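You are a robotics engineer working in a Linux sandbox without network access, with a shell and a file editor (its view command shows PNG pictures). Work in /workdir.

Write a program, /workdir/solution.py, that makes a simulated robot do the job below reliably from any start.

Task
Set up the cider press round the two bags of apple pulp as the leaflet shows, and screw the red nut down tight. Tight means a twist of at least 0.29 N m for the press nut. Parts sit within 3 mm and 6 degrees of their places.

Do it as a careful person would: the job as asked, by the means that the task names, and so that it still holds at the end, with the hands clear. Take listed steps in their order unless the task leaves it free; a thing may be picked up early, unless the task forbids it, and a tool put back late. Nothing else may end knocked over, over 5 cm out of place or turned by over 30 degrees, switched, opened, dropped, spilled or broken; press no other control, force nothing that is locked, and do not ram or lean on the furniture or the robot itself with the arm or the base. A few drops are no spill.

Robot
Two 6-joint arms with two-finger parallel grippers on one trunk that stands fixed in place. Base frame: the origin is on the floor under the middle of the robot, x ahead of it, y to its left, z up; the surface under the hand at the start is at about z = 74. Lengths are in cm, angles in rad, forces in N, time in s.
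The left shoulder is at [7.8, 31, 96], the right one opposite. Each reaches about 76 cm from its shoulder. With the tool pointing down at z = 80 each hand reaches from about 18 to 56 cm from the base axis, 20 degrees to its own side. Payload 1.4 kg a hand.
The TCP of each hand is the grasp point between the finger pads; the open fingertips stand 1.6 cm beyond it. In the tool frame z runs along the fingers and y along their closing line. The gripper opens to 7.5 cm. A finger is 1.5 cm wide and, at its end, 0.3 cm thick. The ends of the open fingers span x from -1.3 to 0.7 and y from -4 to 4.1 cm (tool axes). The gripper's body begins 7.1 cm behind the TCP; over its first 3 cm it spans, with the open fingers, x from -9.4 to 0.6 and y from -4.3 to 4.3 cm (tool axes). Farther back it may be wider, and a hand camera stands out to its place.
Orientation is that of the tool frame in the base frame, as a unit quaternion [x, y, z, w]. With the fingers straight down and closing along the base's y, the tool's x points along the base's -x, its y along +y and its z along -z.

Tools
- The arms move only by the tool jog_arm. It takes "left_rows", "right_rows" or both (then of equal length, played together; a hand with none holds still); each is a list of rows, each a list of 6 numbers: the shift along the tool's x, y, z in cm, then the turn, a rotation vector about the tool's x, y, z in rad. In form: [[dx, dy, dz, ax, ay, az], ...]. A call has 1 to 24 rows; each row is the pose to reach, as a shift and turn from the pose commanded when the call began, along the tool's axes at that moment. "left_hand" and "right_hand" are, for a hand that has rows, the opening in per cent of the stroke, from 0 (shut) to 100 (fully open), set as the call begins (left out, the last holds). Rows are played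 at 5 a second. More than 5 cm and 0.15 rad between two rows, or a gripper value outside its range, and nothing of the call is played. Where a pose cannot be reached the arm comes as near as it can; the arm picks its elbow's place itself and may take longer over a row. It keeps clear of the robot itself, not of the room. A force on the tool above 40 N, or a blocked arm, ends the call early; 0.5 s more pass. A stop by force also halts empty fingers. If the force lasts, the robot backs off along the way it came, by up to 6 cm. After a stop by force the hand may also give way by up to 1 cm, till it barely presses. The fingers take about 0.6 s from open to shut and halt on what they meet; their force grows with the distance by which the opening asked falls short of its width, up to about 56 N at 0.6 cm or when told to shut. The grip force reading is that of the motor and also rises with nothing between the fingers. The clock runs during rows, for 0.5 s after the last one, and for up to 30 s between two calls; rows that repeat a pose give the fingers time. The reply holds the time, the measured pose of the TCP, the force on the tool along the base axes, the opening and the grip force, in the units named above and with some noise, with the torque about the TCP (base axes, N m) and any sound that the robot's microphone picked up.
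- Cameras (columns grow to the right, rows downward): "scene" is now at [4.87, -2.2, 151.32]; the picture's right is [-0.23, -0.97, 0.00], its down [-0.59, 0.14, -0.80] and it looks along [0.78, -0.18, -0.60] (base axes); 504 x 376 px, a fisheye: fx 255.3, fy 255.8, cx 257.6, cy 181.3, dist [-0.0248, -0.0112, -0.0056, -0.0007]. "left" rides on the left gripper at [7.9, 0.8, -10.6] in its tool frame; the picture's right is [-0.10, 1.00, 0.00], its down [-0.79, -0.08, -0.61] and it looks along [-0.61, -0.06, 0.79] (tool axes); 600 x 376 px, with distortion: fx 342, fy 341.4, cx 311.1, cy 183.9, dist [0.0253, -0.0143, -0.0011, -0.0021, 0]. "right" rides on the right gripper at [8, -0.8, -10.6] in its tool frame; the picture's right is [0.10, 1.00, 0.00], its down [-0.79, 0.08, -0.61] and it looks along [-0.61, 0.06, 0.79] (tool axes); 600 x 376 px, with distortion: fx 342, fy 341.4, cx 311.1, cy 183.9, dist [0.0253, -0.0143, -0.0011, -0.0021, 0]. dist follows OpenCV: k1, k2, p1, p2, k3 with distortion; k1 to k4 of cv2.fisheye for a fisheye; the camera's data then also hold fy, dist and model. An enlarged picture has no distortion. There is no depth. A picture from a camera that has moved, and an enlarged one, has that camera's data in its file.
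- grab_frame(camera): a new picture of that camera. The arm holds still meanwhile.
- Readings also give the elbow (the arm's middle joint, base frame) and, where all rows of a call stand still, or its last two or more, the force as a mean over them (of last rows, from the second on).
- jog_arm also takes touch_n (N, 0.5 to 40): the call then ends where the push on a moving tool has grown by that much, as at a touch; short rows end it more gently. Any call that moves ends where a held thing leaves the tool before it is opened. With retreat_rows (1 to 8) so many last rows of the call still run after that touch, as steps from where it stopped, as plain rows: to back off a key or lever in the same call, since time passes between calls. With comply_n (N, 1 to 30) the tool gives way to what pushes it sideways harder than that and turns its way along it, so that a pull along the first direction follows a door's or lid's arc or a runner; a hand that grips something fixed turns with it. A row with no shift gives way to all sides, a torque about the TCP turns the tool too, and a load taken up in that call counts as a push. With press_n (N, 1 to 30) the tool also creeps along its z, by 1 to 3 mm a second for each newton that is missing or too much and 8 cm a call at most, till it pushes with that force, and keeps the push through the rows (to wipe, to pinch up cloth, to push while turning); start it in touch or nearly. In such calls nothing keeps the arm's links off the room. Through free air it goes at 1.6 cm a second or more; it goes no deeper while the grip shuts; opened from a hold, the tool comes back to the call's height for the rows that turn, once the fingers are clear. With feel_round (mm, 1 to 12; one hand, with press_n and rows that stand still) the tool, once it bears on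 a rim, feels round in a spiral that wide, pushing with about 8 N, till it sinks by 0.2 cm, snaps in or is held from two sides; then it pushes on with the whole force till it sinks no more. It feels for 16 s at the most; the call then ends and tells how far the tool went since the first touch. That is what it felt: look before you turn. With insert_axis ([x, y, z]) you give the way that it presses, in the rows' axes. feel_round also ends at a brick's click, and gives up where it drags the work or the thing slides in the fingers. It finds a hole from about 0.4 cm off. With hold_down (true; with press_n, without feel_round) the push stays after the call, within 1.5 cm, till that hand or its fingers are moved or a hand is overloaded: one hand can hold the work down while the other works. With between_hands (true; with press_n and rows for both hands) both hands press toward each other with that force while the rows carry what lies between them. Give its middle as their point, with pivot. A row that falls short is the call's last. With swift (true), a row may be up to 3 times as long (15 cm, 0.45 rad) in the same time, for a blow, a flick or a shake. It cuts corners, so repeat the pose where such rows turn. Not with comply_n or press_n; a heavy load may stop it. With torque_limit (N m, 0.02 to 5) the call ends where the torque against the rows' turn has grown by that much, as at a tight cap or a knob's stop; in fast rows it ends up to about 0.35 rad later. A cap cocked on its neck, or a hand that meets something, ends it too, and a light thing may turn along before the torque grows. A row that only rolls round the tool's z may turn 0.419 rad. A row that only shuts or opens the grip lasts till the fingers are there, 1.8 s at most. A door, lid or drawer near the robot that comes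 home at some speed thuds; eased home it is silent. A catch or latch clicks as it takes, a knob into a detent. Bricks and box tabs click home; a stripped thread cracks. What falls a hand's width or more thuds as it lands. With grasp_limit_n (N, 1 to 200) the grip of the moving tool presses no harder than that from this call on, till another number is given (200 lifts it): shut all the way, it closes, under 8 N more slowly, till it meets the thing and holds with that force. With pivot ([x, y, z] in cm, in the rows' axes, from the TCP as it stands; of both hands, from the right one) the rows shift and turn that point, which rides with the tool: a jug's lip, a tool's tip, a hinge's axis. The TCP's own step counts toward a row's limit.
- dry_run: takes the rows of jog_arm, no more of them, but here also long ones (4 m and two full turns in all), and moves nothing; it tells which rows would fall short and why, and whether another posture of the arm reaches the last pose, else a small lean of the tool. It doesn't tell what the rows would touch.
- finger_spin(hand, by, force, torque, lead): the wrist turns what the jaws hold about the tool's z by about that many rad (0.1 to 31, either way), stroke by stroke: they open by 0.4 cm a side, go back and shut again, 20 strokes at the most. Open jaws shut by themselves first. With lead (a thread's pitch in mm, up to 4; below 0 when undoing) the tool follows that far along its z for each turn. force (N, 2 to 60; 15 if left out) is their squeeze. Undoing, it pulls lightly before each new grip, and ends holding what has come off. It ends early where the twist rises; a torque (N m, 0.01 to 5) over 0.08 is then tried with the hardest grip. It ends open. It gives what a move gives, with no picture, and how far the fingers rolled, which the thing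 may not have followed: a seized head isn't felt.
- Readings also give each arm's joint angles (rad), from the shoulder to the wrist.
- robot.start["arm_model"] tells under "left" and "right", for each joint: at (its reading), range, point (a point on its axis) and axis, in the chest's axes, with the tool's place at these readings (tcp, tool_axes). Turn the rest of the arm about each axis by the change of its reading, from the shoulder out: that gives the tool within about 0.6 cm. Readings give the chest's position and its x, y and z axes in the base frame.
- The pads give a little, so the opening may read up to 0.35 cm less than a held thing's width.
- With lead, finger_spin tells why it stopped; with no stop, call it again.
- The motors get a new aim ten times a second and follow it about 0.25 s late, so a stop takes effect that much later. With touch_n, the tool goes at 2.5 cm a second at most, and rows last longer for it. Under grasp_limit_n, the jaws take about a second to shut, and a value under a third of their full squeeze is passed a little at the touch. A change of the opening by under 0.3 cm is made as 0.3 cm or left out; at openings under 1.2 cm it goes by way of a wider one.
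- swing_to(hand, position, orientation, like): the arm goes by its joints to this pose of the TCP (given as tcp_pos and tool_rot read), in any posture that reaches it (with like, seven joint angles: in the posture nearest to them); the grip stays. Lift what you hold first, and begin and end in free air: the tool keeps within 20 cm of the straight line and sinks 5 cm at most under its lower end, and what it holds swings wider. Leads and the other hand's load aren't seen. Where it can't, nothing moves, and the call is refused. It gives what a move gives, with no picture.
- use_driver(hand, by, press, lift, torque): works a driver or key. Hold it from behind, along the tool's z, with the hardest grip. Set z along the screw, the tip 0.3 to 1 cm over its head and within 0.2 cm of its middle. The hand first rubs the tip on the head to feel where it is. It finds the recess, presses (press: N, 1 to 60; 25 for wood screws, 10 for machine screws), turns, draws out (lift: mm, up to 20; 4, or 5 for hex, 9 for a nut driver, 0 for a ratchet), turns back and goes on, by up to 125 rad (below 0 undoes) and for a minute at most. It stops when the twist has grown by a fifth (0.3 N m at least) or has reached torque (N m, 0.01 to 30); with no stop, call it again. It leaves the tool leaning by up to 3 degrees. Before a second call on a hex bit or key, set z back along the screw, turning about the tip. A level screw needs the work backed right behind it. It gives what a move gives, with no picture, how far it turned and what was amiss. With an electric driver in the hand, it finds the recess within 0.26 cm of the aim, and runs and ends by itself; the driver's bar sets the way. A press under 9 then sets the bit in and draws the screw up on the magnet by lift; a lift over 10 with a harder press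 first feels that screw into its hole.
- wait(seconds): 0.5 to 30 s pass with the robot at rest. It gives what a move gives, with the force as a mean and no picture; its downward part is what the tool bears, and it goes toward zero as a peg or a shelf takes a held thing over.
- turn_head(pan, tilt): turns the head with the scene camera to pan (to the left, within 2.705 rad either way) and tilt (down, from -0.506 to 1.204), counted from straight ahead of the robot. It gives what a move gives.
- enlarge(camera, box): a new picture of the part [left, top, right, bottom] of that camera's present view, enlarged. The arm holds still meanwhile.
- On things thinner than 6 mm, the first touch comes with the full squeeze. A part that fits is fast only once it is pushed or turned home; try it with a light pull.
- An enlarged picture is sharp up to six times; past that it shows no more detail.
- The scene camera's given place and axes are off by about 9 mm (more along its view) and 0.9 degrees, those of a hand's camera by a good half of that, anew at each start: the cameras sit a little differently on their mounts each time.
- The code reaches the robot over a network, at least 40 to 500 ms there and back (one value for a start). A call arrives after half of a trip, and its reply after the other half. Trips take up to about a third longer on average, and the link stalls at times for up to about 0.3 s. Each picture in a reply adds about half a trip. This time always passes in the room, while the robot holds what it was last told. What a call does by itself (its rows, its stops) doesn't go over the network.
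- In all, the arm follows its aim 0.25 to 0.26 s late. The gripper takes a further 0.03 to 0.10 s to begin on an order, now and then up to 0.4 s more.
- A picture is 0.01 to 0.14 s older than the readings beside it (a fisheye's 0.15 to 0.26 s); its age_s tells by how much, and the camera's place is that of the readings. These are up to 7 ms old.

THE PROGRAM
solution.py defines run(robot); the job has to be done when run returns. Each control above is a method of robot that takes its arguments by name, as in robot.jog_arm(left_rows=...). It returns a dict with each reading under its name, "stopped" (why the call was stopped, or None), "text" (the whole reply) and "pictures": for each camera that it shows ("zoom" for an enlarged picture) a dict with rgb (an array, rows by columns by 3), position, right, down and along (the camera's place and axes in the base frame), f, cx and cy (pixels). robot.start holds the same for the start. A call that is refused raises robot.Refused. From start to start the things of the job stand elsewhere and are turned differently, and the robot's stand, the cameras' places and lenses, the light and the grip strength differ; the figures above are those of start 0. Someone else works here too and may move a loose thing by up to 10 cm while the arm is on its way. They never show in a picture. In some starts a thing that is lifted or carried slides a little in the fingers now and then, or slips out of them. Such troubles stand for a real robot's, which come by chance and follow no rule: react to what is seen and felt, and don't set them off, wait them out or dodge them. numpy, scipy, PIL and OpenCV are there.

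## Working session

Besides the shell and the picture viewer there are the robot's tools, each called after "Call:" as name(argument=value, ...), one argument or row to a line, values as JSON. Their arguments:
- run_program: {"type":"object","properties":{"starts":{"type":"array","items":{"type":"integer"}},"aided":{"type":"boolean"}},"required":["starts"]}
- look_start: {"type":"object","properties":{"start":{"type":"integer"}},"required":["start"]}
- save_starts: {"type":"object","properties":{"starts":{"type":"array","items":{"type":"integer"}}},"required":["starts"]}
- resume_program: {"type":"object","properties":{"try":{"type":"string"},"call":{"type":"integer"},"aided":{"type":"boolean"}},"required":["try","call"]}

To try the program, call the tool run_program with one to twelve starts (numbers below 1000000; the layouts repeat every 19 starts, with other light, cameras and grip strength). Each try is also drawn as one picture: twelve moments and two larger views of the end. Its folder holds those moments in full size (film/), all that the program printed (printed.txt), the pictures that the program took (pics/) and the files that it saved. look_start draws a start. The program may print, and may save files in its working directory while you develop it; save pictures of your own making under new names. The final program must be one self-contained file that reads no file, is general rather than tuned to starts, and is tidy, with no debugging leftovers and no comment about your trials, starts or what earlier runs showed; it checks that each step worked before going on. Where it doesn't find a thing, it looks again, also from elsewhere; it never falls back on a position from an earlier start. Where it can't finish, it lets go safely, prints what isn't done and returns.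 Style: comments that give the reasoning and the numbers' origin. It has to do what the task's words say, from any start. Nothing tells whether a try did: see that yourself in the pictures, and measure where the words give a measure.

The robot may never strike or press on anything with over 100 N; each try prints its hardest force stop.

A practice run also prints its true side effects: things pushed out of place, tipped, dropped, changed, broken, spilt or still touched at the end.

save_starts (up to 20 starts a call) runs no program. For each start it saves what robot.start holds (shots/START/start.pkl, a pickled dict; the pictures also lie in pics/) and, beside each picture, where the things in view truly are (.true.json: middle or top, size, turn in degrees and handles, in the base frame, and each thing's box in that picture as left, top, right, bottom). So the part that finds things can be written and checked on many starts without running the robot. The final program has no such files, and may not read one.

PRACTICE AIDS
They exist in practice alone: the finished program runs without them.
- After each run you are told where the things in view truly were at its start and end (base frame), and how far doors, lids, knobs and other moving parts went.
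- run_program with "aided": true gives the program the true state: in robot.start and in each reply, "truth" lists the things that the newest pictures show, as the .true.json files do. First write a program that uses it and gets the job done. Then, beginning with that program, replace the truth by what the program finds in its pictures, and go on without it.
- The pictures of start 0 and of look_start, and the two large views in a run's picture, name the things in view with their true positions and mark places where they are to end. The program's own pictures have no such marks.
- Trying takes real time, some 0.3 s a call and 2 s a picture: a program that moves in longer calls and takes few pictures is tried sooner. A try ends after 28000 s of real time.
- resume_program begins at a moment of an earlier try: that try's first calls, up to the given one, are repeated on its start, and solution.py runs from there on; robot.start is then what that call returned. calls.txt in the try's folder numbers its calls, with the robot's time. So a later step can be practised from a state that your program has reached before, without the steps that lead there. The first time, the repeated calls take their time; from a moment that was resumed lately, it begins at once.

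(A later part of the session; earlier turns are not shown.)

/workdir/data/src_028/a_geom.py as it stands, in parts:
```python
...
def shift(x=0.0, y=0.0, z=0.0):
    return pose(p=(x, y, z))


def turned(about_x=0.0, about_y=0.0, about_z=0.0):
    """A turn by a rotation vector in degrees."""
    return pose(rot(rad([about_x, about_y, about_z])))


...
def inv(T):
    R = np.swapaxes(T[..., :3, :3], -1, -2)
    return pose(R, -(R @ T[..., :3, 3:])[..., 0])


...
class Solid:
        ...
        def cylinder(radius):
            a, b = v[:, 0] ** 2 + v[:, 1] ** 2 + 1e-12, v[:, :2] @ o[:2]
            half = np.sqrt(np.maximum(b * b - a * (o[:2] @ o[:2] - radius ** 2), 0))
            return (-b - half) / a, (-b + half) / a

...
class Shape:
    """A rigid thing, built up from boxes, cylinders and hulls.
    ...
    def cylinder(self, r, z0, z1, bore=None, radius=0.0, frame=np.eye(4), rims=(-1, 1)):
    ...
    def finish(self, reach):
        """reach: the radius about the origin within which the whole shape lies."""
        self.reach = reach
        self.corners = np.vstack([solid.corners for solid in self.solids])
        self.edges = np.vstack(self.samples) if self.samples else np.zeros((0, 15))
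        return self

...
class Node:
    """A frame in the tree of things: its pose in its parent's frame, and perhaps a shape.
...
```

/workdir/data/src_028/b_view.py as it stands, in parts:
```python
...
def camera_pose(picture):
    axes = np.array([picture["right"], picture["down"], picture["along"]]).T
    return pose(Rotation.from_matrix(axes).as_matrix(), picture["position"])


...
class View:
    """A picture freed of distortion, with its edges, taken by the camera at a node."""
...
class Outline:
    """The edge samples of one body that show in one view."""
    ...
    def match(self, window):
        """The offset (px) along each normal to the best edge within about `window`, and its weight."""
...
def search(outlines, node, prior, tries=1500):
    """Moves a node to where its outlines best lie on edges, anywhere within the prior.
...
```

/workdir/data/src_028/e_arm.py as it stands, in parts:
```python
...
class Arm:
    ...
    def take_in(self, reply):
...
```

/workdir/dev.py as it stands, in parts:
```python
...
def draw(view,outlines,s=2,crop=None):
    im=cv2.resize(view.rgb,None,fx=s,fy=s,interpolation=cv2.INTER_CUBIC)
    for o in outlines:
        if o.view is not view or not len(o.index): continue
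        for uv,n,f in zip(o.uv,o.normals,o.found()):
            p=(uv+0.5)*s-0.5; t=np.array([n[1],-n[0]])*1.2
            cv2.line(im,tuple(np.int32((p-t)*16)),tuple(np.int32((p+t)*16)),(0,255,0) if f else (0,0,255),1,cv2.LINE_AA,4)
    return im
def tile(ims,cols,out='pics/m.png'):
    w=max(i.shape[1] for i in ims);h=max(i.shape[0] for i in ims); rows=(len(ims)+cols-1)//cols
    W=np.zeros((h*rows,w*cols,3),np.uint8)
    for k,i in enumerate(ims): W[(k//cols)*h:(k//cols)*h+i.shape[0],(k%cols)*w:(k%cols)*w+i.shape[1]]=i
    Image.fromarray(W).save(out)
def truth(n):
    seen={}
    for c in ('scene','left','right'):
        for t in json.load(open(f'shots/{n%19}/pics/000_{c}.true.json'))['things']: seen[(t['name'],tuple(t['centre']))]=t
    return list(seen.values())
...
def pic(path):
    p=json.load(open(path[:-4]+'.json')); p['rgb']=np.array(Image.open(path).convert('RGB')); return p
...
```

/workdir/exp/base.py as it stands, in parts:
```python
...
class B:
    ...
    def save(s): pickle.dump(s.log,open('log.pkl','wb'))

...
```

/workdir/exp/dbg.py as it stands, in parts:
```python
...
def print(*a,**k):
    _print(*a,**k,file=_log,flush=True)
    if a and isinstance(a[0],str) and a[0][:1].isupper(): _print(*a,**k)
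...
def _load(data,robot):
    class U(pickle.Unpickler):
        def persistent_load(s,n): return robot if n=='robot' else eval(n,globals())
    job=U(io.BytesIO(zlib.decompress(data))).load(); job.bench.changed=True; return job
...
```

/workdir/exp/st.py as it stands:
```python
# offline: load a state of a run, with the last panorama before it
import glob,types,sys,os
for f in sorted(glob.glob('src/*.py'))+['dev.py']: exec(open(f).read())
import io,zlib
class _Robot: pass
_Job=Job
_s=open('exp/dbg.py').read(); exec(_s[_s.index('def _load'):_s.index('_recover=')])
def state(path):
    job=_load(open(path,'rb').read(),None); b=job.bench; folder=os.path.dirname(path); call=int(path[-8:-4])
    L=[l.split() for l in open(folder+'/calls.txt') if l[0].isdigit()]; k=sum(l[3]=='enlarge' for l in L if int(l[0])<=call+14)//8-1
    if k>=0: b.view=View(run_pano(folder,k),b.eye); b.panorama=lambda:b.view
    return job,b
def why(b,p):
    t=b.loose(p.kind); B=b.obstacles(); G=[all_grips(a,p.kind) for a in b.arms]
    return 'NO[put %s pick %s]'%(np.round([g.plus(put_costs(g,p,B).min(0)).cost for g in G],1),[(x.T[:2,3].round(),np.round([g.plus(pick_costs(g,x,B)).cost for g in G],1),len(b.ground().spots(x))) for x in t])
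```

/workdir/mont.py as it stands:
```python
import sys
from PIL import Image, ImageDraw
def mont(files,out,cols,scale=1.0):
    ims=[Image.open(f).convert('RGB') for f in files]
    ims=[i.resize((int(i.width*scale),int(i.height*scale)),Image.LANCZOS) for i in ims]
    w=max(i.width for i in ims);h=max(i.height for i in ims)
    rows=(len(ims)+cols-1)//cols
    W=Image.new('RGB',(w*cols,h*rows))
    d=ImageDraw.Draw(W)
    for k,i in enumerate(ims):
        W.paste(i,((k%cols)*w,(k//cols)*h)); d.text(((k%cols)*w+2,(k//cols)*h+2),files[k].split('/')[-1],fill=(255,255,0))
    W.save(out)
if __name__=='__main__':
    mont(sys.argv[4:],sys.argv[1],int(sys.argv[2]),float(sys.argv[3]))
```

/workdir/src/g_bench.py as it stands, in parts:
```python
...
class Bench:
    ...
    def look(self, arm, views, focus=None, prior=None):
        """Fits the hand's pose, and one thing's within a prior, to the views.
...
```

```bash
cd /workdir && cat > exp/ins.py <<'E'
import sys,json,numpy as np,re,glob
# true error of the stave at the start of each lowering, and the outcome
rows=[]
for folder in sys.argv[1:]:
    TR=[json.loads(l) for l in open(folder+'/truth.txt')]; L=open(folder+'/log.txt').read().split('\n'); kind=None; w=0
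    for i,l in enumerate(L):
        if l.startswith('plan'): kind=l.split()[1]; real=l.endswith('True'); arm=l.split()[2]; n=0
        m=re.match(r'   gripped (\S+) of (\S+) lean (\S+)',l)
        if m: width,lean=float(m.group(2)),int(m.group(3))
        m=re.match(r'  L(\d+) c(\d+) t\d+ \w (\S+) (\S+) hand.*\[(.*)\]$',l)
        if m: look=m; w=0; first=None
        if re.match(r'     -?\d',l):
            w+=l.endswith('w')
        m=re.match(r'   lower -> (\S+)',l)
        if m and kind=='stave' and real:
            c=int(look.group(2)); best=None
            for cc,T in TR:
                if c-1<=cc<=c:
                    p=[t for t in T if t['name']=='press pan']
                    if not p: continue
                    p=p[0]
                    for t in T:
                        d=np.array(t['centre'][:2])-p['centre'][:2]
                        if t['name']=='oak stave' and abs(np.linalg.norm(d)-7.1)<1.5 and t['centre'][2]>82.6:
                            a=np.degrees(np.arctan2(d[1],d[0]))-p['yaw']-90; k=round(a/36)
                            best=(np.linalg.norm(d)-7.12,np.radians(a-36*k)*7.12,t['tilt'],(t['yaw']-p['yaw']-36*k+90)%180-90,round((36*k+p['yaw']+90)%360))
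            n+=1
            rows.append((folder[-2:],look.group(1),arm[0],width,lean,n,w,float(m.group(1)),best,look.group(3),look.group(5)))
for r in rows:
    if r[6] or r[7]>.4: print(*r[:8],'true r%.2f t%.2f tilt%d yaw%d az%d'%r[8] if r[8] else None,*r[9:])
for width in (1.2,3.45):
    R=[r for r in rows if r[3]==width and r[5]==1]; print(width,len(R),'clean',sum(r[6]==0 and r[7]<.4 for r in R),'wiggled in',sum(r[6]>0 and r[7]<.4 for r in R),'failed',sum(r[7]>.4 for r in R))
E
python3 exp/ins.py runs/028_* | cut -c1-130
```

```text
58 34 l 1.2 24 1 2 1.47 true r0.09 t-0.08 tilt0 yaw0 az3 0.76 0.02 0.04 0.05
58 35 l 1.2 24 2 2 1.34 true r0.08 t-0.18 tilt1 yaw0 az3 0.81 0.02 0.06 0.05
58 41 l 1.2 24 1 1 -0.02 true r-0.08 t-0.04 tilt1 yaw0 az39 1.00 0.03 0.02 0.04
58 61 r 1.2 36 1 1 -0.03 true r0.15 t-0.17 tilt0 yaw0 az327 0.90 0.04 0.02 0.03
58 76 l 1.2 24 1 2 -0.03 true r-0.11 t0.12 tilt0 yaw0 az255 0.87 0.09 0.02 0.07
t6 71 l 1.2 12 1 1 0.02 true r0.09 t-0.04 tilt0 yaw0 az214 1.00 0.02 0.02 0.05
t6 76 l 3.45 36 1 2 1.62 true r-0.11 t-0.06 tilt2 yaw0 az178 0.82 0.01 0.07 0.03
t6 77 l 3.45 36 2 2 1.64 true r-0.31 t-0.07 tilt2 yaw1 az178 0.82 0.01 0.07 0.03
t6 78 l 3.45 36 3 2 1.59 true r-0.31 t-0.07 tilt3 yaw0 az178 0.90 0.01 0.07 0.02
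t6 79 l 3.45 36 4 1 0.01 true r-0.31 t-0.07 tilt4 yaw0 az178 0.96 0.01 0.07 0.03
60 44 l 1.2 36 1 1 -0.1 true r0.33 t-0.12 tilt0 yaw0 az354 0.83 0.02 0.1  0.06
60 49 l 1.2 24 1 1 -0.11 true r-0.09 t-0.02 tilt0 yaw0 az30 0.80 0.02 0.01 0.04
60 59 l 1.2 12 1 2 1.73 true r0.05 t-0.49 tilt1 yaw0 az102 0.66 0.14 0.02 0.1 
60 60 l 1.2 12 2 2 1.81 true r-0.02 t-0.28 tilt0 yaw0 az102 0.79 0.1  0.02 0.1 
60 61 l 1.2 12 3 2 1.86 true r-0.06 t-0.58 tilt2 yaw1 az102 0.67 0.13 0.03 0.1 
60 62 l 1.2 12 4 2 1.78 true r-0.09 t-0.88 tilt2 yaw1 az102 0.73 0.14 0.04 0.1 
60 63 l 1.2 12 5 2 1.83 true r-0.49 t-0.85 tilt2 yaw1 az102 0.77 0.13 0.02 0.1 
60 64 l 1.2 12 6 2 1.86 true r-0.28 t-0.76 tilt2 yaw0 az102 0.71 0.14 0.03 0.1 
60 67 l 1.2 12 1 2 1.81 true r0.19 t-1.10 tilt1 yaw1 az102 0.89 0.12 0.02 0.1 
60 68 l 1.2 12 2 2 1.82 true r-0.09 t-0.78 tilt1 yaw0 az102 0.85 0.14 0.03 0.1 
60 69 l 1.2 12 3 2 1.85 true r-0.19 t-0.87 tilt1 yaw0 az102 0.74 0.15 0.01 0.1 
60 70 l 1.2 12 4 2 1.89 true r-0.10 t-0.98 tilt1 yaw0 az102 0.62 0.15 0.02 0.1 
60 71 l 1.2 12 5 2 1.92 true r-0.09 t-0.88 tilt3 yaw1 az102 0.64 0.16 0.03 0.1 
60 72 l 1.2 12 6 2 1.89 true r-0.01 t-1.09 tilt1 yaw1 az102 0.88 0.13 0.01 0.1 
60 75 l 1.2 12 1 2 1.93 true r-0.00 t-0.99 tilt1 yaw1 az102 0.76 0.11 0.02 0.11
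60 76 l 1.2 12 2 2 0.5 true r-0.37 t-0.65 tilt4 yaw0 az102 0.73 0.13 0.03 0.13
60 77 l 1.2 12 3 2 1.94 true r-0.41 t-1.17 tilt3 yaw0 az102 0.77 0.12 0.04 0.12
60 78 l 1.2 12 4 2 1.92 true r-0.11 t-1.08 tilt2 yaw1 az102 0.77 0.1  0.05 0.11
60 79 l 1.2 12 5 2 1.95 None 0.76 0.11 0.07 0.11
60 80 l 1.2 12 6 2 0.56 true r0.10 t-0.90 tilt3 yaw1 az102 0.87 0.1  0.01 0.11
60 88 r 1.2 24 1 1 0.17 true r0.14 t-0.61 tilt1 yaw0 az102 0.79 0.11 0.01 0.07
60 103 r 1.2 24 1 1 -0.05 true r-0.11 t-0.01 tilt1 yaw0 az318 0.82 0.03 0.01 0.03
60 108 l 1.2 48 1 2 1.49 true r0.28 t0.56 tilt0 yaw-1 az282 0.80 0.14 0.02 0.03
60 109 l 1.2 48 2 2 1.58 true r0.19 t0.89 tilt0 yaw0 az282 0.80 0.16 0.03 0.03
60 110 l 1.2 48 3 2 1.56 true r0.09 t0.61 tilt0 yaw0 az282 0.90 0.2  0.04 0.04
60 111 l 1.2 48 4 2 1.49 true r0.09 t0.92 tilt1 yaw0 az282 0.86 0.21 0.05 0.04
60 112 l 1.2 48 5 2 1.59 true r0.22 t0.68 tilt1 yaw0 az282 0.90 0.21 0.07 0.03
60 113 l 1.2 48 6 1 -0.05 true r0.06 t0.83 tilt1 yaw0 az282 0.89 0.21 0.1  0.08
60 128 l 3.45 36 1 2 1.87 true r0.01 t0.05 tilt0 yaw1 az174 0.73 0.02 0.09 0.05
60 129 l 3.45 36 2 1 0.29 true r0.12 t-0.04 tilt5 yaw1 az174 0.69 0.02 0.1  0.06
62 40 r 1.2 36 1 1 -0.05 true r0.23 t-0.03 tilt1 yaw0 az282 0.84 0.05 0.02 0.03
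62 50 l 1.2 24 1 2 -0.05 true r-0.04 t0.07 tilt0 yaw0 az210 0.86 0.03 0.01 0.04
62 67 l 1.2 37 1 2 -0.02 true r-0.00 t-0.07 tilt1 yaw0 az30 0.80 0.04 0.01 0.05
62 82 l 3.45 14 1 1 -0.06 true r0.02 t-0.09 tilt1 yaw3 az102 0.81 0.01 0.03 0.02
62 87 l 3.45 48 1 2 0.04 true r-0.18 t0.06 tilt0 yaw0 az138 0.89 0.02 0.05 0.02
64 50 r 1.2 24 1 2 -0.02 true r0.13 t0.10 tilt0 yaw0 az74 0.99 0.09 0.01 0.07
64 65 r 1.2 60 1 2 -0.11 true r0.04 t0.12 tilt1 yaw0 az326 0.84 0.03 0.01 0.03
64 80 l 1.2 60 1 2 1.31 true r0.20 t0.22 tilt1 yaw1 az254 0.82 0.17 0.02 0.05
64 81 l 1.2 60 2 2 -0.1 true r-0.06 t0.05 tilt1 yaw1 az254 0.77 0.2  0.02 0.06
64 86 l 1.2 48 1 2 -0.01 true r0.13 t0.17 tilt1 yaw1 az218 0.92 0.09 0.01 0.04
64 91 r 3.45 48 1 2 -0.07 true r-0.42 t-0.04 tilt0 yaw0 az182 0.98 0.01 0.08 0.02
67 41 r 1.2 48 1 2 0.02 true r0.09 t-0.15 tilt1 yaw0 az358 0.99 0.03 0.01 0.02
67 46 l 1.2 36 1 2 0.06 true r-0.05 t-0.07 tilt0 yaw0 az34 0.81 0.04 0.01 0.04
67 51 l 1.2 24 1 1 0.04 true r-0.06 t-0.09 tilt1 yaw0 az70 0.83 0.04 0.01 0.04
67 66 r 1.2 60 1 2 -0.05 true r0.14 t-0.04 tilt1 yaw0 az322 0.97 0.04 0.02 0.03
68 38 l 1.2 36 1 2 -0.07 true r-0.03 t0.18 tilt0 yaw0 az39 0.98 0.04 0.02 0.04
68 63 r 1.2 24 1 1 -0.0 true r0.04 t-0.00 tilt0 yaw0 az327 0.81 0.03 0.01 0.04
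68 84 l 1.2 60 1 2 1.47 true r0.38 t0.48 tilt0 yaw0 az219 1.00 0.17 0.02 0.05
68 85 l 1.2 60 2 2 -0.1 true r0.11 t0.19 tilt1 yaw0 az219 0.96 0.18 0.03 0.06
70 43 l 1.2 48 1 2 -0.02 true r0.01 t0.03 tilt1 yaw0 az31 0.82 0.05 0.01 0.04
70 48 r 1.2 36 1 1 0.13 true r0.05 t0.00 tilt0 yaw0 az67 0.74 0.1  0.02 0.07
70 53 r 1.2 36 1 1 0.16 true r-0.08 t-0.19 tilt1 yaw-1 az103 0.77 0.06 0.02 0.05
70 63 r 1.2 60 1 2 -0.1 true r0.04 t-0.00 tilt1 yaw-1 az319 0.76 0.03 0.02 0.03
70 83 r 1.2 60 1 2 -0.09 true r-0.21 t0.05 tilt0 yaw-1 az211 0.84 0.15 0.02 0.05
71 38 l 1.2 12 1 1 0.04 true r0.19 t-0.15 tilt1 yaw0 az72 0.99 0.03 0.01 0.05
71 59 r 1.2 12 1 1 -0.0 true r-0.10 t0.03 tilt0 yaw0 az324 0.79 0.02 0.01 0.05
71 69 l 1.2 12 1 2 2.05 true r-0.10 t0.07 tilt2 yaw0 az252 0.75 0.09 0.02 0.11
71 70 l 1.2 12 2 2 1.93 true r-0.01 t0.52 tilt0 yaw0 az252 0.78 0.1  0.03 0.13
71 71 l 1.2 12 3 2 1.95 true r-0.01 t0.52 tilt0 yaw0 az252 0.86 0.09 0.04 0.11
71 72 l 1.2 12 4 2 1.87 true r0.14 t0.75 tilt0 yaw1 az252 0.88 0.1  0.05 0.13
71 73 l 1.2 12 5 2 1.85 true r-0.19 t-0.28 tilt1 yaw0 az252 0.83 0.11 0.07 0.15
71 79 l 1.2 12 1 1 -0.05 true r0.18 t0.01 tilt0 yaw0 az216 0.97 0.02 0.01 0.05
72 51 l 1.2 36 1 1 0.08 true r0.14 t0.04 tilt1 yaw1 az247 0.91 0.16 0.02 0.06
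72 56 l 1.2 24 1 1 0.07 true r0.15 t0.06 tilt0 yaw1 az211 1.00 0.03 0.02 0.05
72 89 l 3.45 25 1 1 -0.01 true r0.05 t0.14 tilt0 yaw1 az139 0.88 0.01 0.04 0.02
1.2 87 clean 49 wiggled in 30 failed 8
3.45 11 clean 5 wiggled in 4 failed 2
```

```bash
cd /workdir && python3 mont.py /tmp/m.png 1 0.8 runs/028_start60/L060.jpg runs/028_start60/L109.jpg runs/028_start71/L071.jpg; grep -a -E "^plan|gripped|  L5[5-9] |  L6[0-4] " runs/028_start60/log.txt | awk '/L55 /{p=1} p' | head -14 | cut -c1-190
```

```text
  L55 c481 t968 l 0.96 0.79 hand [-0.05 -0.05  0.07 -0.06 -0.07 -0.03] stave [-0.12 -0.04  0.02 -0.09 -0.05 -0.19] [0.04 0.02 0.06]
plan stave left 0.8 0.8 0 [53.97 23.28 78.9 ] -> [45.18  9.08 81.8 ] True
  L56 c484 t988 l 0.99 0.85 hand [-0.03 -0.04 -0.02 -0.01 -0.25  0.02] stave [ 0.06  0.04  0.05  0.04  0.01 -1.11] [0.14 0.07 0.18]
  L57 c486 t993 l 1.00 0.85 hand [ 0.02 -0.01 -0.01 -0.07 -0.15 -0.05] stave [ 0.14 -0.01  0.2   0.08  0.04 -0.29] [0.12 0.05 0.14]
   gripped 1.12 of 1.20 lean 12 [-0.03  0.   -0.09  0.   -0.2   0.  ]
  L58 c498 t1016 l 0.62 0.84 hand [-0.1  -0.05  0.04  0.11 -0.07 -0.01] stave [-0.01 -0.05 -0.03 -0.29  0.27 -0.13] [0.12 0.02 0.09]
  L59 c501 t1021 l 0.66 0.85 hand [-0.08  0.07 -0.04 -0.02  0.01 -0.06] stave [ 0.08  0.    0.04  0.04 -0.34 -0.34] [0.14 0.02 0.1 ]
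  L60 c521 t1054 l 0.79 0.86 hand [ 0.02 -0.06 -0.01 -0.04 -0.1   0.06] stave [ 0.31 -0.02  0.17  0.08 -1.22 -0.37] [0.1  0.02 0.1 ]
  L61 c541 t1089 l 0.67 0.83 hand [-0.02 -0.01 -0.02  0.05 -0.05 -0.02] stave [ 0.05 -0.01  0.06 -0.01  0.04 -0.12] [0.13 0.03 0.1 ]
  L62 c565 t1128 l 0.73 0.84 hand [-0.04 -0.   -0.06 -0.08 -0.08  0.02] stave [ 0.04 -0.01  0.03 -0.05 -0.15 -0.11] [0.14 0.04 0.1 ]
  L63 c591 t1174 l 0.77 0.88 hand [ 0.17 -0.2   0.01  0.19  0.14  0.07] stave [ 0.08 -0.01  0.05  0.04 -0.04  0.46] [0.13 0.02 0.1 ]
  L64 c612 t1209 l 0.71 0.85 hand [ 0.02 -0.11 -0.1   0.21  0.06  0.12] stave [ 0.1  -0.01  0.06  0.08 -0.65 -0.08] [0.14 0.03 0.1 ]
plan stave left 5.6 5.6 0 [19.83 45.91 95.33] -> [45.21  9.08 81.8 ] True
plan stave left 9.6 9.6 0 [19.95 46.   94.8 ] -> [45.25  9.08 81.8 ] True
```

View /tmp/m.png

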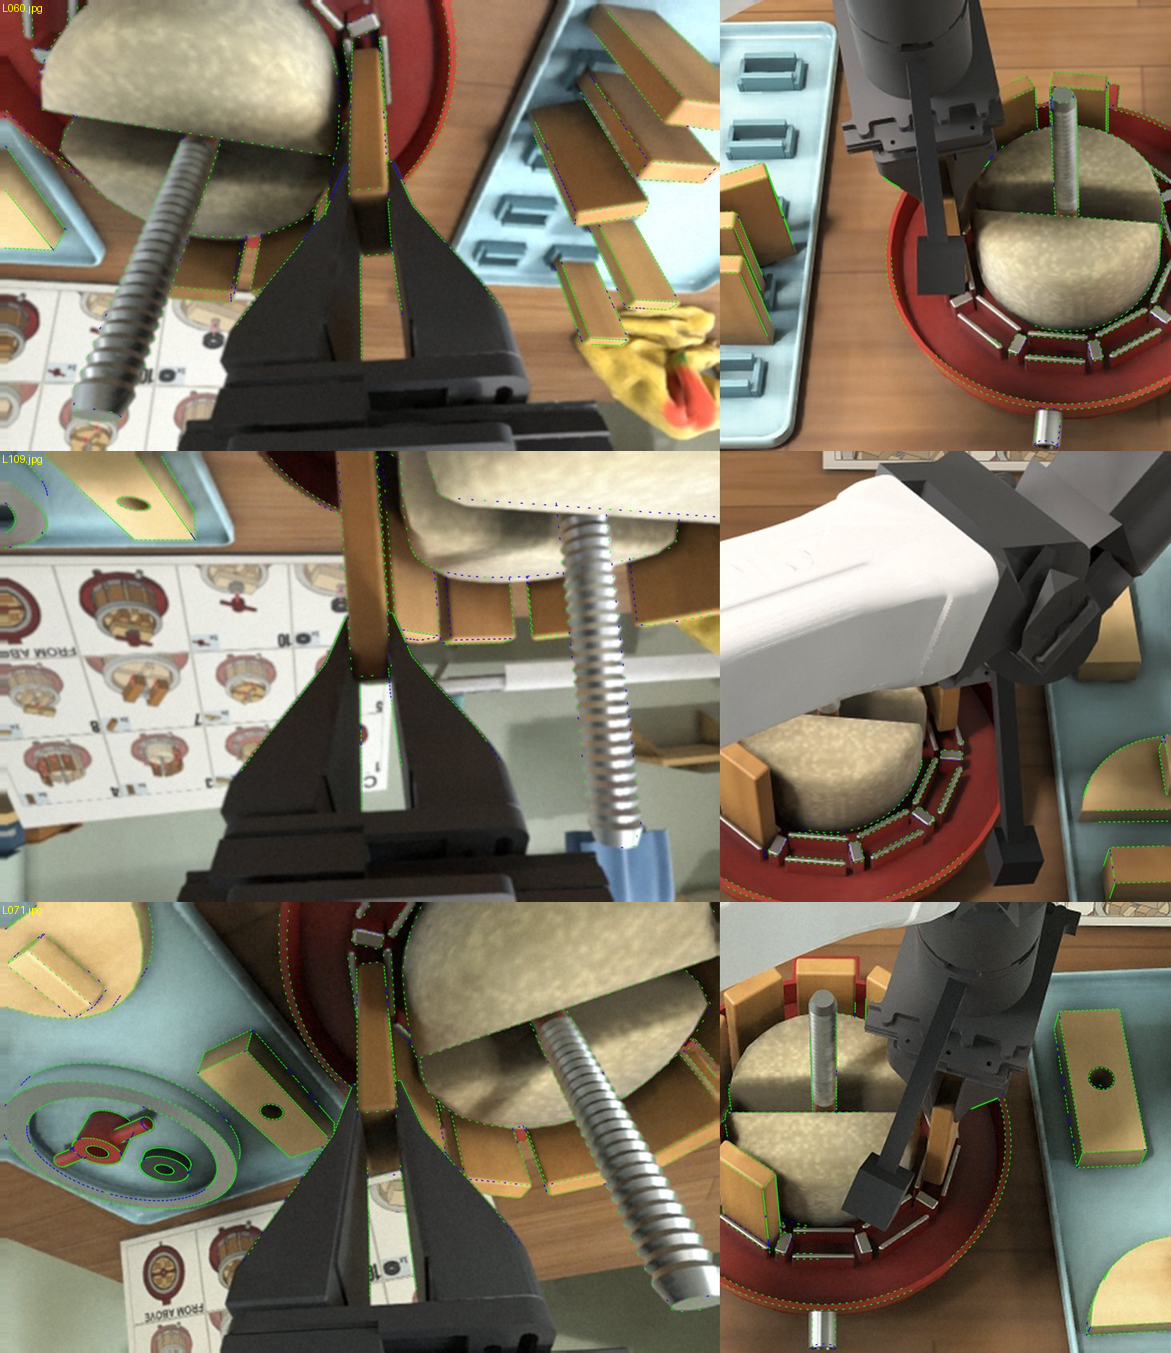

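```bash
cd /workdir && ls runs/028_start60/pics | head -30 | tr '\n' ' '; ls runs/028_start60/pics | wc -l; ls runs/028_start60/*.bin | tr '\n' ' '; sed -n 495,503p runs/028_start60/calls.txt | cut -c1-200; cat dev.py | head -60
```

```text
000_left.json 000_left.png 000_right.json 000_right.png 000_scene.json 000_scene.png 007_zoom.json 007_zoom.png 008_zoom.json 008_zoom.png 009_zoom.json 009_zoom.png 010_zoom.json 010_zoom.png 011_zoom.json 011_zoom.png 012_zoom.json 012_zoom.png 013_zoom.json 013_zoom.png 014_zoom.json 014_zoom.png 018_left.json 018_left.png 022_left.json 022_left.png 026_left.json 026_left.png 034_right.json 034_right.png 852
runs/028_start60/state0000.bin runs/028_start60/state0034.bin runs/028_start60/state0206.bin runs/028_start60/state0306.bin runs/028_start60/state0327.bin runs/028_start60/state0342.bin runs/028_start60/state0387.bin runs/028_start60/state0436.bin runs/028_start60/state0481.bin runs/028_start60/state0631.bin runs/028_start60/state0787.bin runs/028_start60/state0961.bin runs/028_start60/state1046.bin runs/028_start60/state1091.bin runs/028_start60/state1192.bin runs/028_start60/state1338.bin runs/028_start60/state1391.bin runs/028_start60/state1447.bin runs/028_start60/state1517.bin runs/028_start60/state1557.bin runs/028_start60/state1625.bin runs/028_start60/state1727.bin runs/028_start60/state1786.bin runs/028_start60/state1837.bin runs/028_start60/state1891.bin runs/028_start60/state1938.bin runs/028_start60/state1974.bin 495 1014.6 s jog_arm
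496 1016.2 s jog_arm
497 1016.6 s grab_frame
498 1017.3 s enlarge
499 1021.0 s jog_arm
500 1021.3 s grab_frame
501 1022.0 s enlarge
502 1024.9 s jog_arm
503 1026.2 s jog_arm
import pickle, time, glob, sys, json
from PIL import Image
PIXEL_MIDDLE=0.0
def load(f):
    L=pickle.load(open(f,'rb'))
    for e in L:
        if 'pic' in e and e['pic']['rgb'].ndim<3: e['pic']['rgb']=cv2.imdecode(e['pic']['rgb'],1)
    return L
def draw(view,outlines,s=2,crop=None):
    im=cv2.resize(view.rgb,None,fx=s,fy=s,interpolation=cv2.INTER_CUBIC)
    for o in outlines:
        if o.view is not view or not len(o.index): continue
        for uv,n,f in zip(o.uv,o.normals,o.found()):
            p=(uv+0.5)*s-0.5; t=np.array([n[1],-n[0]])*1.2
            cv2.line(im,tuple(np.int32((p-t)*16)),tuple(np.int32((p+t)*16)),(0,255,0) if f else (0,0,255),1,cv2.LINE_AA,4)
    return im
def tile(ims,cols,out='pics/m.png'):
    w=max(i.shape[1] for i in ims);h=max(i.shape[0] for i in ims); rows=(len(ims)+cols-1)//cols
    W=np.zeros((h*rows,w*cols,3),np.uint8)
    for k,i in enumerate(ims): W[(k//cols)*h:(k//cols)*h+i.shape[0],(k%cols)*w:(k%cols)*w+i.shape[1]]=i
    Image.fromarray(W).save(out)
def truth(n):
    seen={}
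    for c in ('scene','left','right'):
        for t in json.load(open(f'shots/{n%19}/pics/000_{c}.true.json'))['things']: seen[(t['name'],tuple(t['centre']))]=t
    return list(seen.values())
np.set_printoptions(precision=3,suppress=True,linewidth=170)
RUNS={n:f'runs/009_start{n}/log.pkl' for n in (19,22,23,26,27,28,29,31,33,34,36)}; RUNS.update({n:f'runs/014_start{n}/log.pkl' for n in (32,35,37)})
def pano(n):
    L=load(RUNS[n]); return stitch([e['pic'] for e in L[1:9]],(-0.81,-0.41),(0.81,0.43)),L
def true_nodes(n):
    K={'press pan':(PAN,shift(0,-0.2,-9.8)),'oak stave':(STAVE,shift()),'pulp bag':(BAG,shift()),'half board':(BOARD,shift(z=-0.95)),'press block':(BLOCK,shift()),'basket hoop':(HOOP,shift())}
    return [Node(flat(*t['centre'],rad(t['yaw']))@K[t['name']][1],None,K[t['name']][0].shape,K[t['name']][0]) for t in truth(n) if t['tilt']<1]
def meas(r,h): return pose(Rotation.from_quat(r[h+'_tool_rot']).as_matrix(),r[h+'_tcp_pos'])
def pic(path):
    p=json.load(open(path[:-4]+'.json')); p['rgb']=np.array(Image.open(path).convert('RGB')); return p
def run_pano(folder,k=0):
    fs=sorted(glob.glob(folder+'/pics/*_zoom.png'),key=lambda f:int(f.split('/')[-1].split('_')[0]))[8*k:8*k+8]
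    return stitch([pic(f) for f in fs],(-0.81,-0.41),(0.81,0.43))
```

```bash
cd /workdir && python3 - <<'E'
from PIL import Image
ims=[]
for f,box in (('runs/028_start60/L060.jpg',(400,30,520,330)),('runs/028_start71/L071.jpg',(410,40,530,340)),('runs/028_start60/L109.jpg',(400,0,520,300))):
    ims.append(Image.open(f).crop(box).resize((360,900),Image.BICUBIC))
im=Image.open('runs/028_start60/pics/520_left.png').crop((266,20,346,220)).resize((360,900),Image.BICUBIC); ims.insert(0,im)
W=Image.new('RGB',(1440,900))
for k,i in enumerate(ims): W.paste(i,(360*k,0))
W.save('/tmp/m.png')
E
```

```text
Traceback (most recent call last):
  File "<stdin>", line 5, in <module>
FileNotFoundError: [Errno 2] No such file or directory: 'runs/028_start60/pics/520_left.png'
```

View /tmp/m.png

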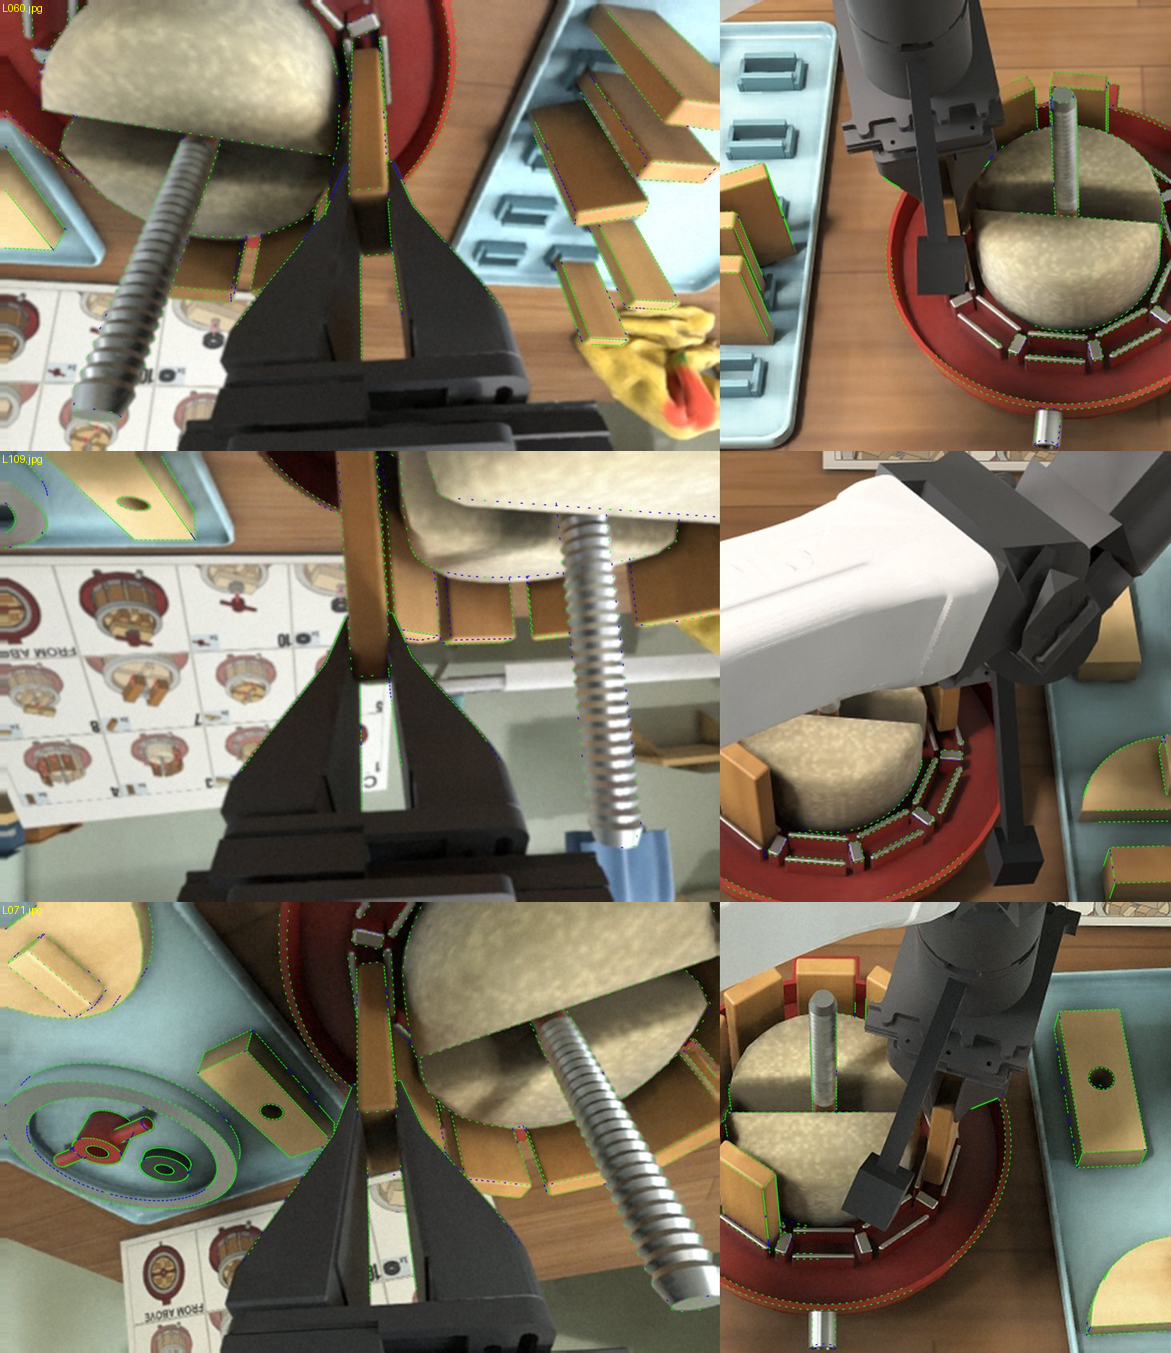

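```bash
cd /workdir && export OMP_NUM_THREADS=1 OPENBLAS_NUM_THREADS=1; ls runs/028_start60/pics | grep png | awk -F_ '$1>490 && $1<640' | tr '\n' ' '; cat > exp/rl.py <<'E'
exec(open('exp/st.py').read())
def at_call(folder,call,width):
    """The bench with the hand where it was for the hand picture of this call."""
    st=max(f for f in glob.glob(folder+'/state*.bin') if int(f[-8:-4])<=call)
    job=_load(open(st,'rb').read(),None); b=job.bench
    f=[f for f in glob.glob(folder+'/pics/*.png') if int(os.path.basename(f).split('_')[0])==call][0]; name=f.split('_')[-1][:-4]
    arm=b.arms[name=='right']; P=pic(f); read=camera_pose(P)@inv(arm.mount)
    r=dict(arm.reply); r[name+'_tool_rot']=Rotation.from_matrix(read[:3,:3]).as_quat(); r[name+'_tcp_pos']=read[:3,3]; r[name+'_gripper_width']=width; arm.take_in(r)
    z=[f for f in glob.glob(folder+'/pics/*_zoom.png') if int(os.path.basename(f).split('_')[0])==call+1]
    return job,b,arm,[View(P,arm.camera)]+[View(pic(f),b.eye) for f in z]
E
python3 - <<'E'
exec(open('exp/rl.py').read())
import re
ims=[]
for folder,Ls in (('runs/028_start60',(60,109,44)),('runs/028_start71',(71,38,59))):
    log=open(folder+'/log.txt').read()
    for L in Ls:
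        c=int(re.search(r'  L%d c(\d+)'%L,log).group(1))
        cs=[int(os.path.basename(f).split('_')[0]) for f in glob.glob(folder+'/pics/*.png') if 'zoom' not in f]
        c=min(cs,key=lambda x:abs(x-c)); print(L,c)
        job,b,arm,V=at_call(folder,c,1.12); b.look(arm,V[:1])
        S=Shape(0.25).box((-9.4,-4.3,-8.7),(0.7,4.3,-6.2)).box((-8.5,-3.6,-21),(-.5,3.6,-8.7)).box((-1,-2,-13),(7,2,-11.4)).box((6.2,-2.8,-14.7),(11.6,2.8,-9.3)).finish(30)
        n=Node(arm.hand.T,shape=S); ims.append(draw(V[1],[Outline(V[1],n,[n])],1))
tile(ims,3,'/tmp/m.png')
E
```

```text
504_left.png 505_zoom.png 507_left.png 508_zoom.png 528_left.png 529_zoom.png 532_left.png 534_left.png 546_left.png 547_zoom.png 549_left.png 550_zoom.png 569_left.png 570_zoom.png 590_left.png 591_zoom.png 615_left.png 616_zoom.png 60 528
109 1226
44 367
71 624
38 289
59 480
```

View /tmp/m.png

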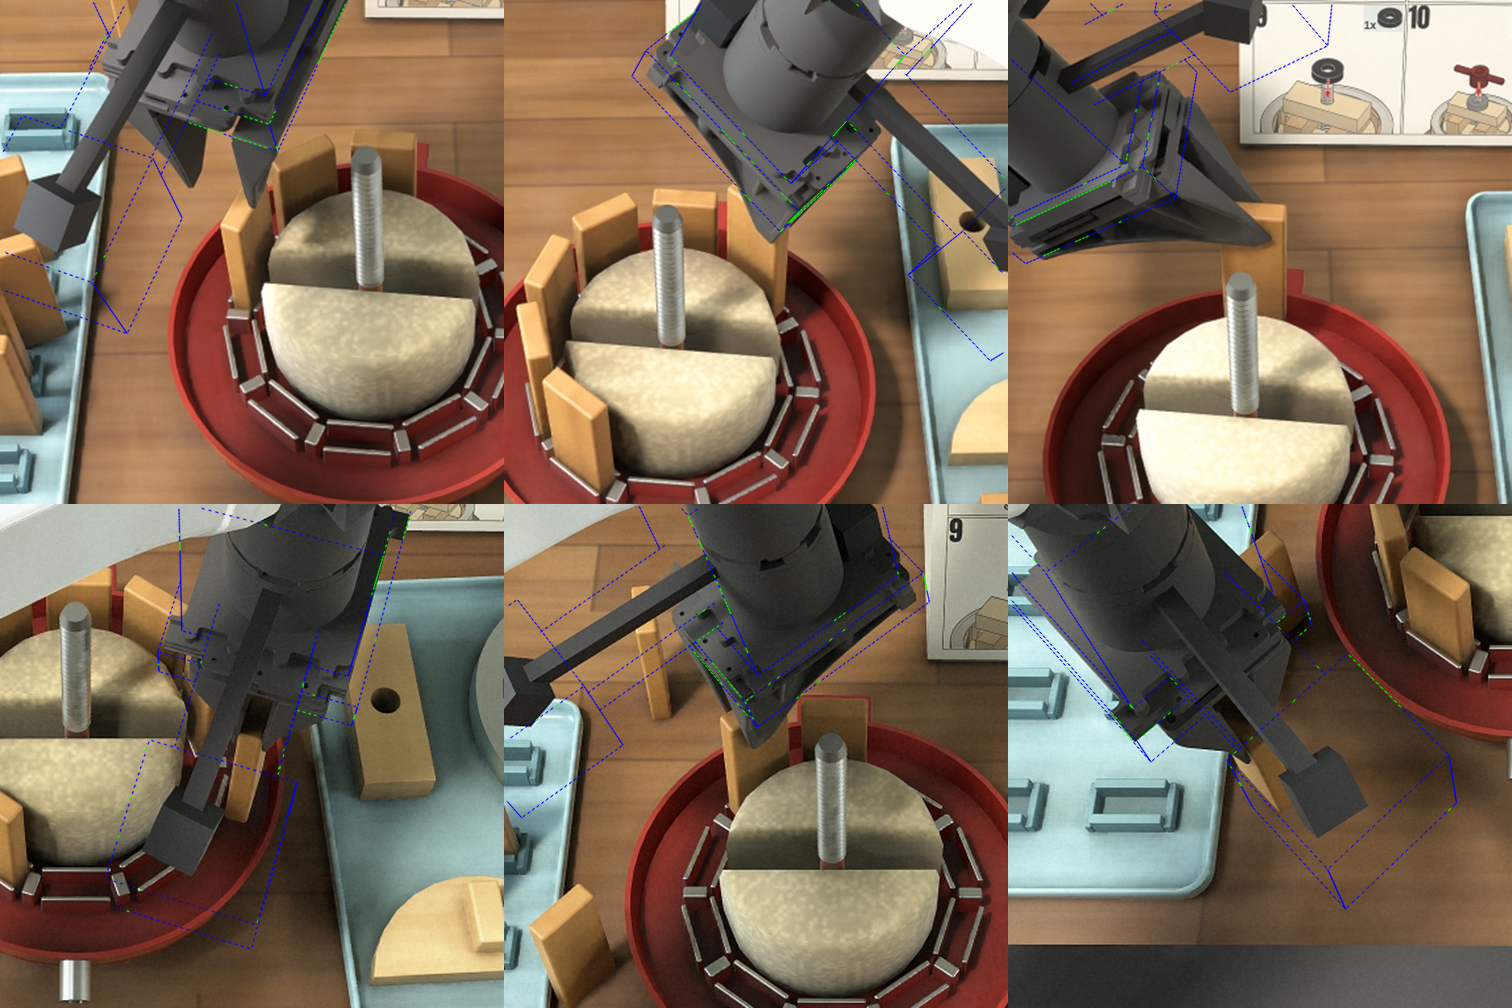

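```bash
cd /workdir && export OMP_NUM_THREADS=1 OPENBLAS_NUM_THREADS=1; cat > exp/rl.py <<'E'
exec(open('exp/st.py').read())
import re
def pics_by_call(folder):
    calls=[int(l.split()[0]) for l in open(folder+'/calls.txt') if l[0].isdigit() and l.split()[3] in ('grab_frame','enlarge')]
    fs=sorted((f for f in glob.glob(folder+'/pics/*.png') if '/000_' not in f),key=lambda f:int(os.path.basename(f).split('_')[0]))
    return dict(zip(calls,fs))
def at_look(folder,L,width):
    """The bench (as at the last state before it) with the hand where it was for this look."""
    call=int(re.search(r'  L%d c(\d+)'%L,open(folder+'/log.txt').read()).group(1))
    st=max(f for f in glob.glob(folder+'/state*.bin') if int(f[-8:-4])<=call)
    job=_load(open(st,'rb').read(),None); b=job.bench; F=pics_by_call(folder)
    fs=[F[call-1],F[call]] if 'zoom' in F[call] else [F[call]]; name=fs[0].split('_')[-1][:-4]
    arm=b.arms[name=='right']; P=pic(fs[0]); read=camera_pose(P)@inv(arm.mount)
    r=dict(arm.reply); r[name+'_tool_rot']=Rotation.from_matrix(read[:3,:3]).as_quat(); r[name+'_tcp_pos']=read[:3,3]; r[name+'_gripper_width']=width; arm.take_in(r)
    return job,b,arm,[View(P,arm.camera)]+[View(pic(f),b.eye) for f in fs[1:]]
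E
python3 - <<'E'
exec(open('exp/rl.py').read())
ims=[]
for folder,Ls in (('runs/028_start60',(60,109,88)),('runs/028_start71',(71,38,59))):
    for L in Ls:
        job,b,arm,V=at_look(folder,L,1.12); b.look(arm,V[:1])
        print((inv(arm.mount)@arm.camera.T)[:3,3])
        S=Shape(0.25).box((-9.4,-4.3,-8.4),(0.7,4.3,-6.2)).cylinder(2.9,-14.5,-8.4,frame=shift(-4.4)).box((-1.5,-.55,-12.8),(8,.55,-11.7),frame=shift(-4.4)@turned(0,0,3.3*arm.side)@shift(4.4)).finish(30)
        n=Node(arm.hand.T,shape=S); c=Node(arm.hand.T@arm.mount,shape=Shape(.25).box((-1.25,-1.25,-2.8),(1.25,1.25,-.3)).finish(5))
        bulk=arm.bulk()[1:]
        for x,(p,q) in zip(bulk,((0,26.4),(0,25.2),(0,7.4))): x.shape=Shape(.4).cylinder(4.5,-3,q+3).finish(40)
        ims.append(draw(V[1],[Outline(V[1],x,[n,c]) for x in [n,c]+bulk],1))
tile(ims,3,'/tmp/m.png')
E
```

```text
[ 0.106  0.408 -0.037]
[ 0.106  0.408 -0.037]
[-0.051 -0.198  1.689]
[-0.227 -0.19   0.287]
[-0.227 -0.19   0.287]
[-0.071 -0.107  1.264]
```

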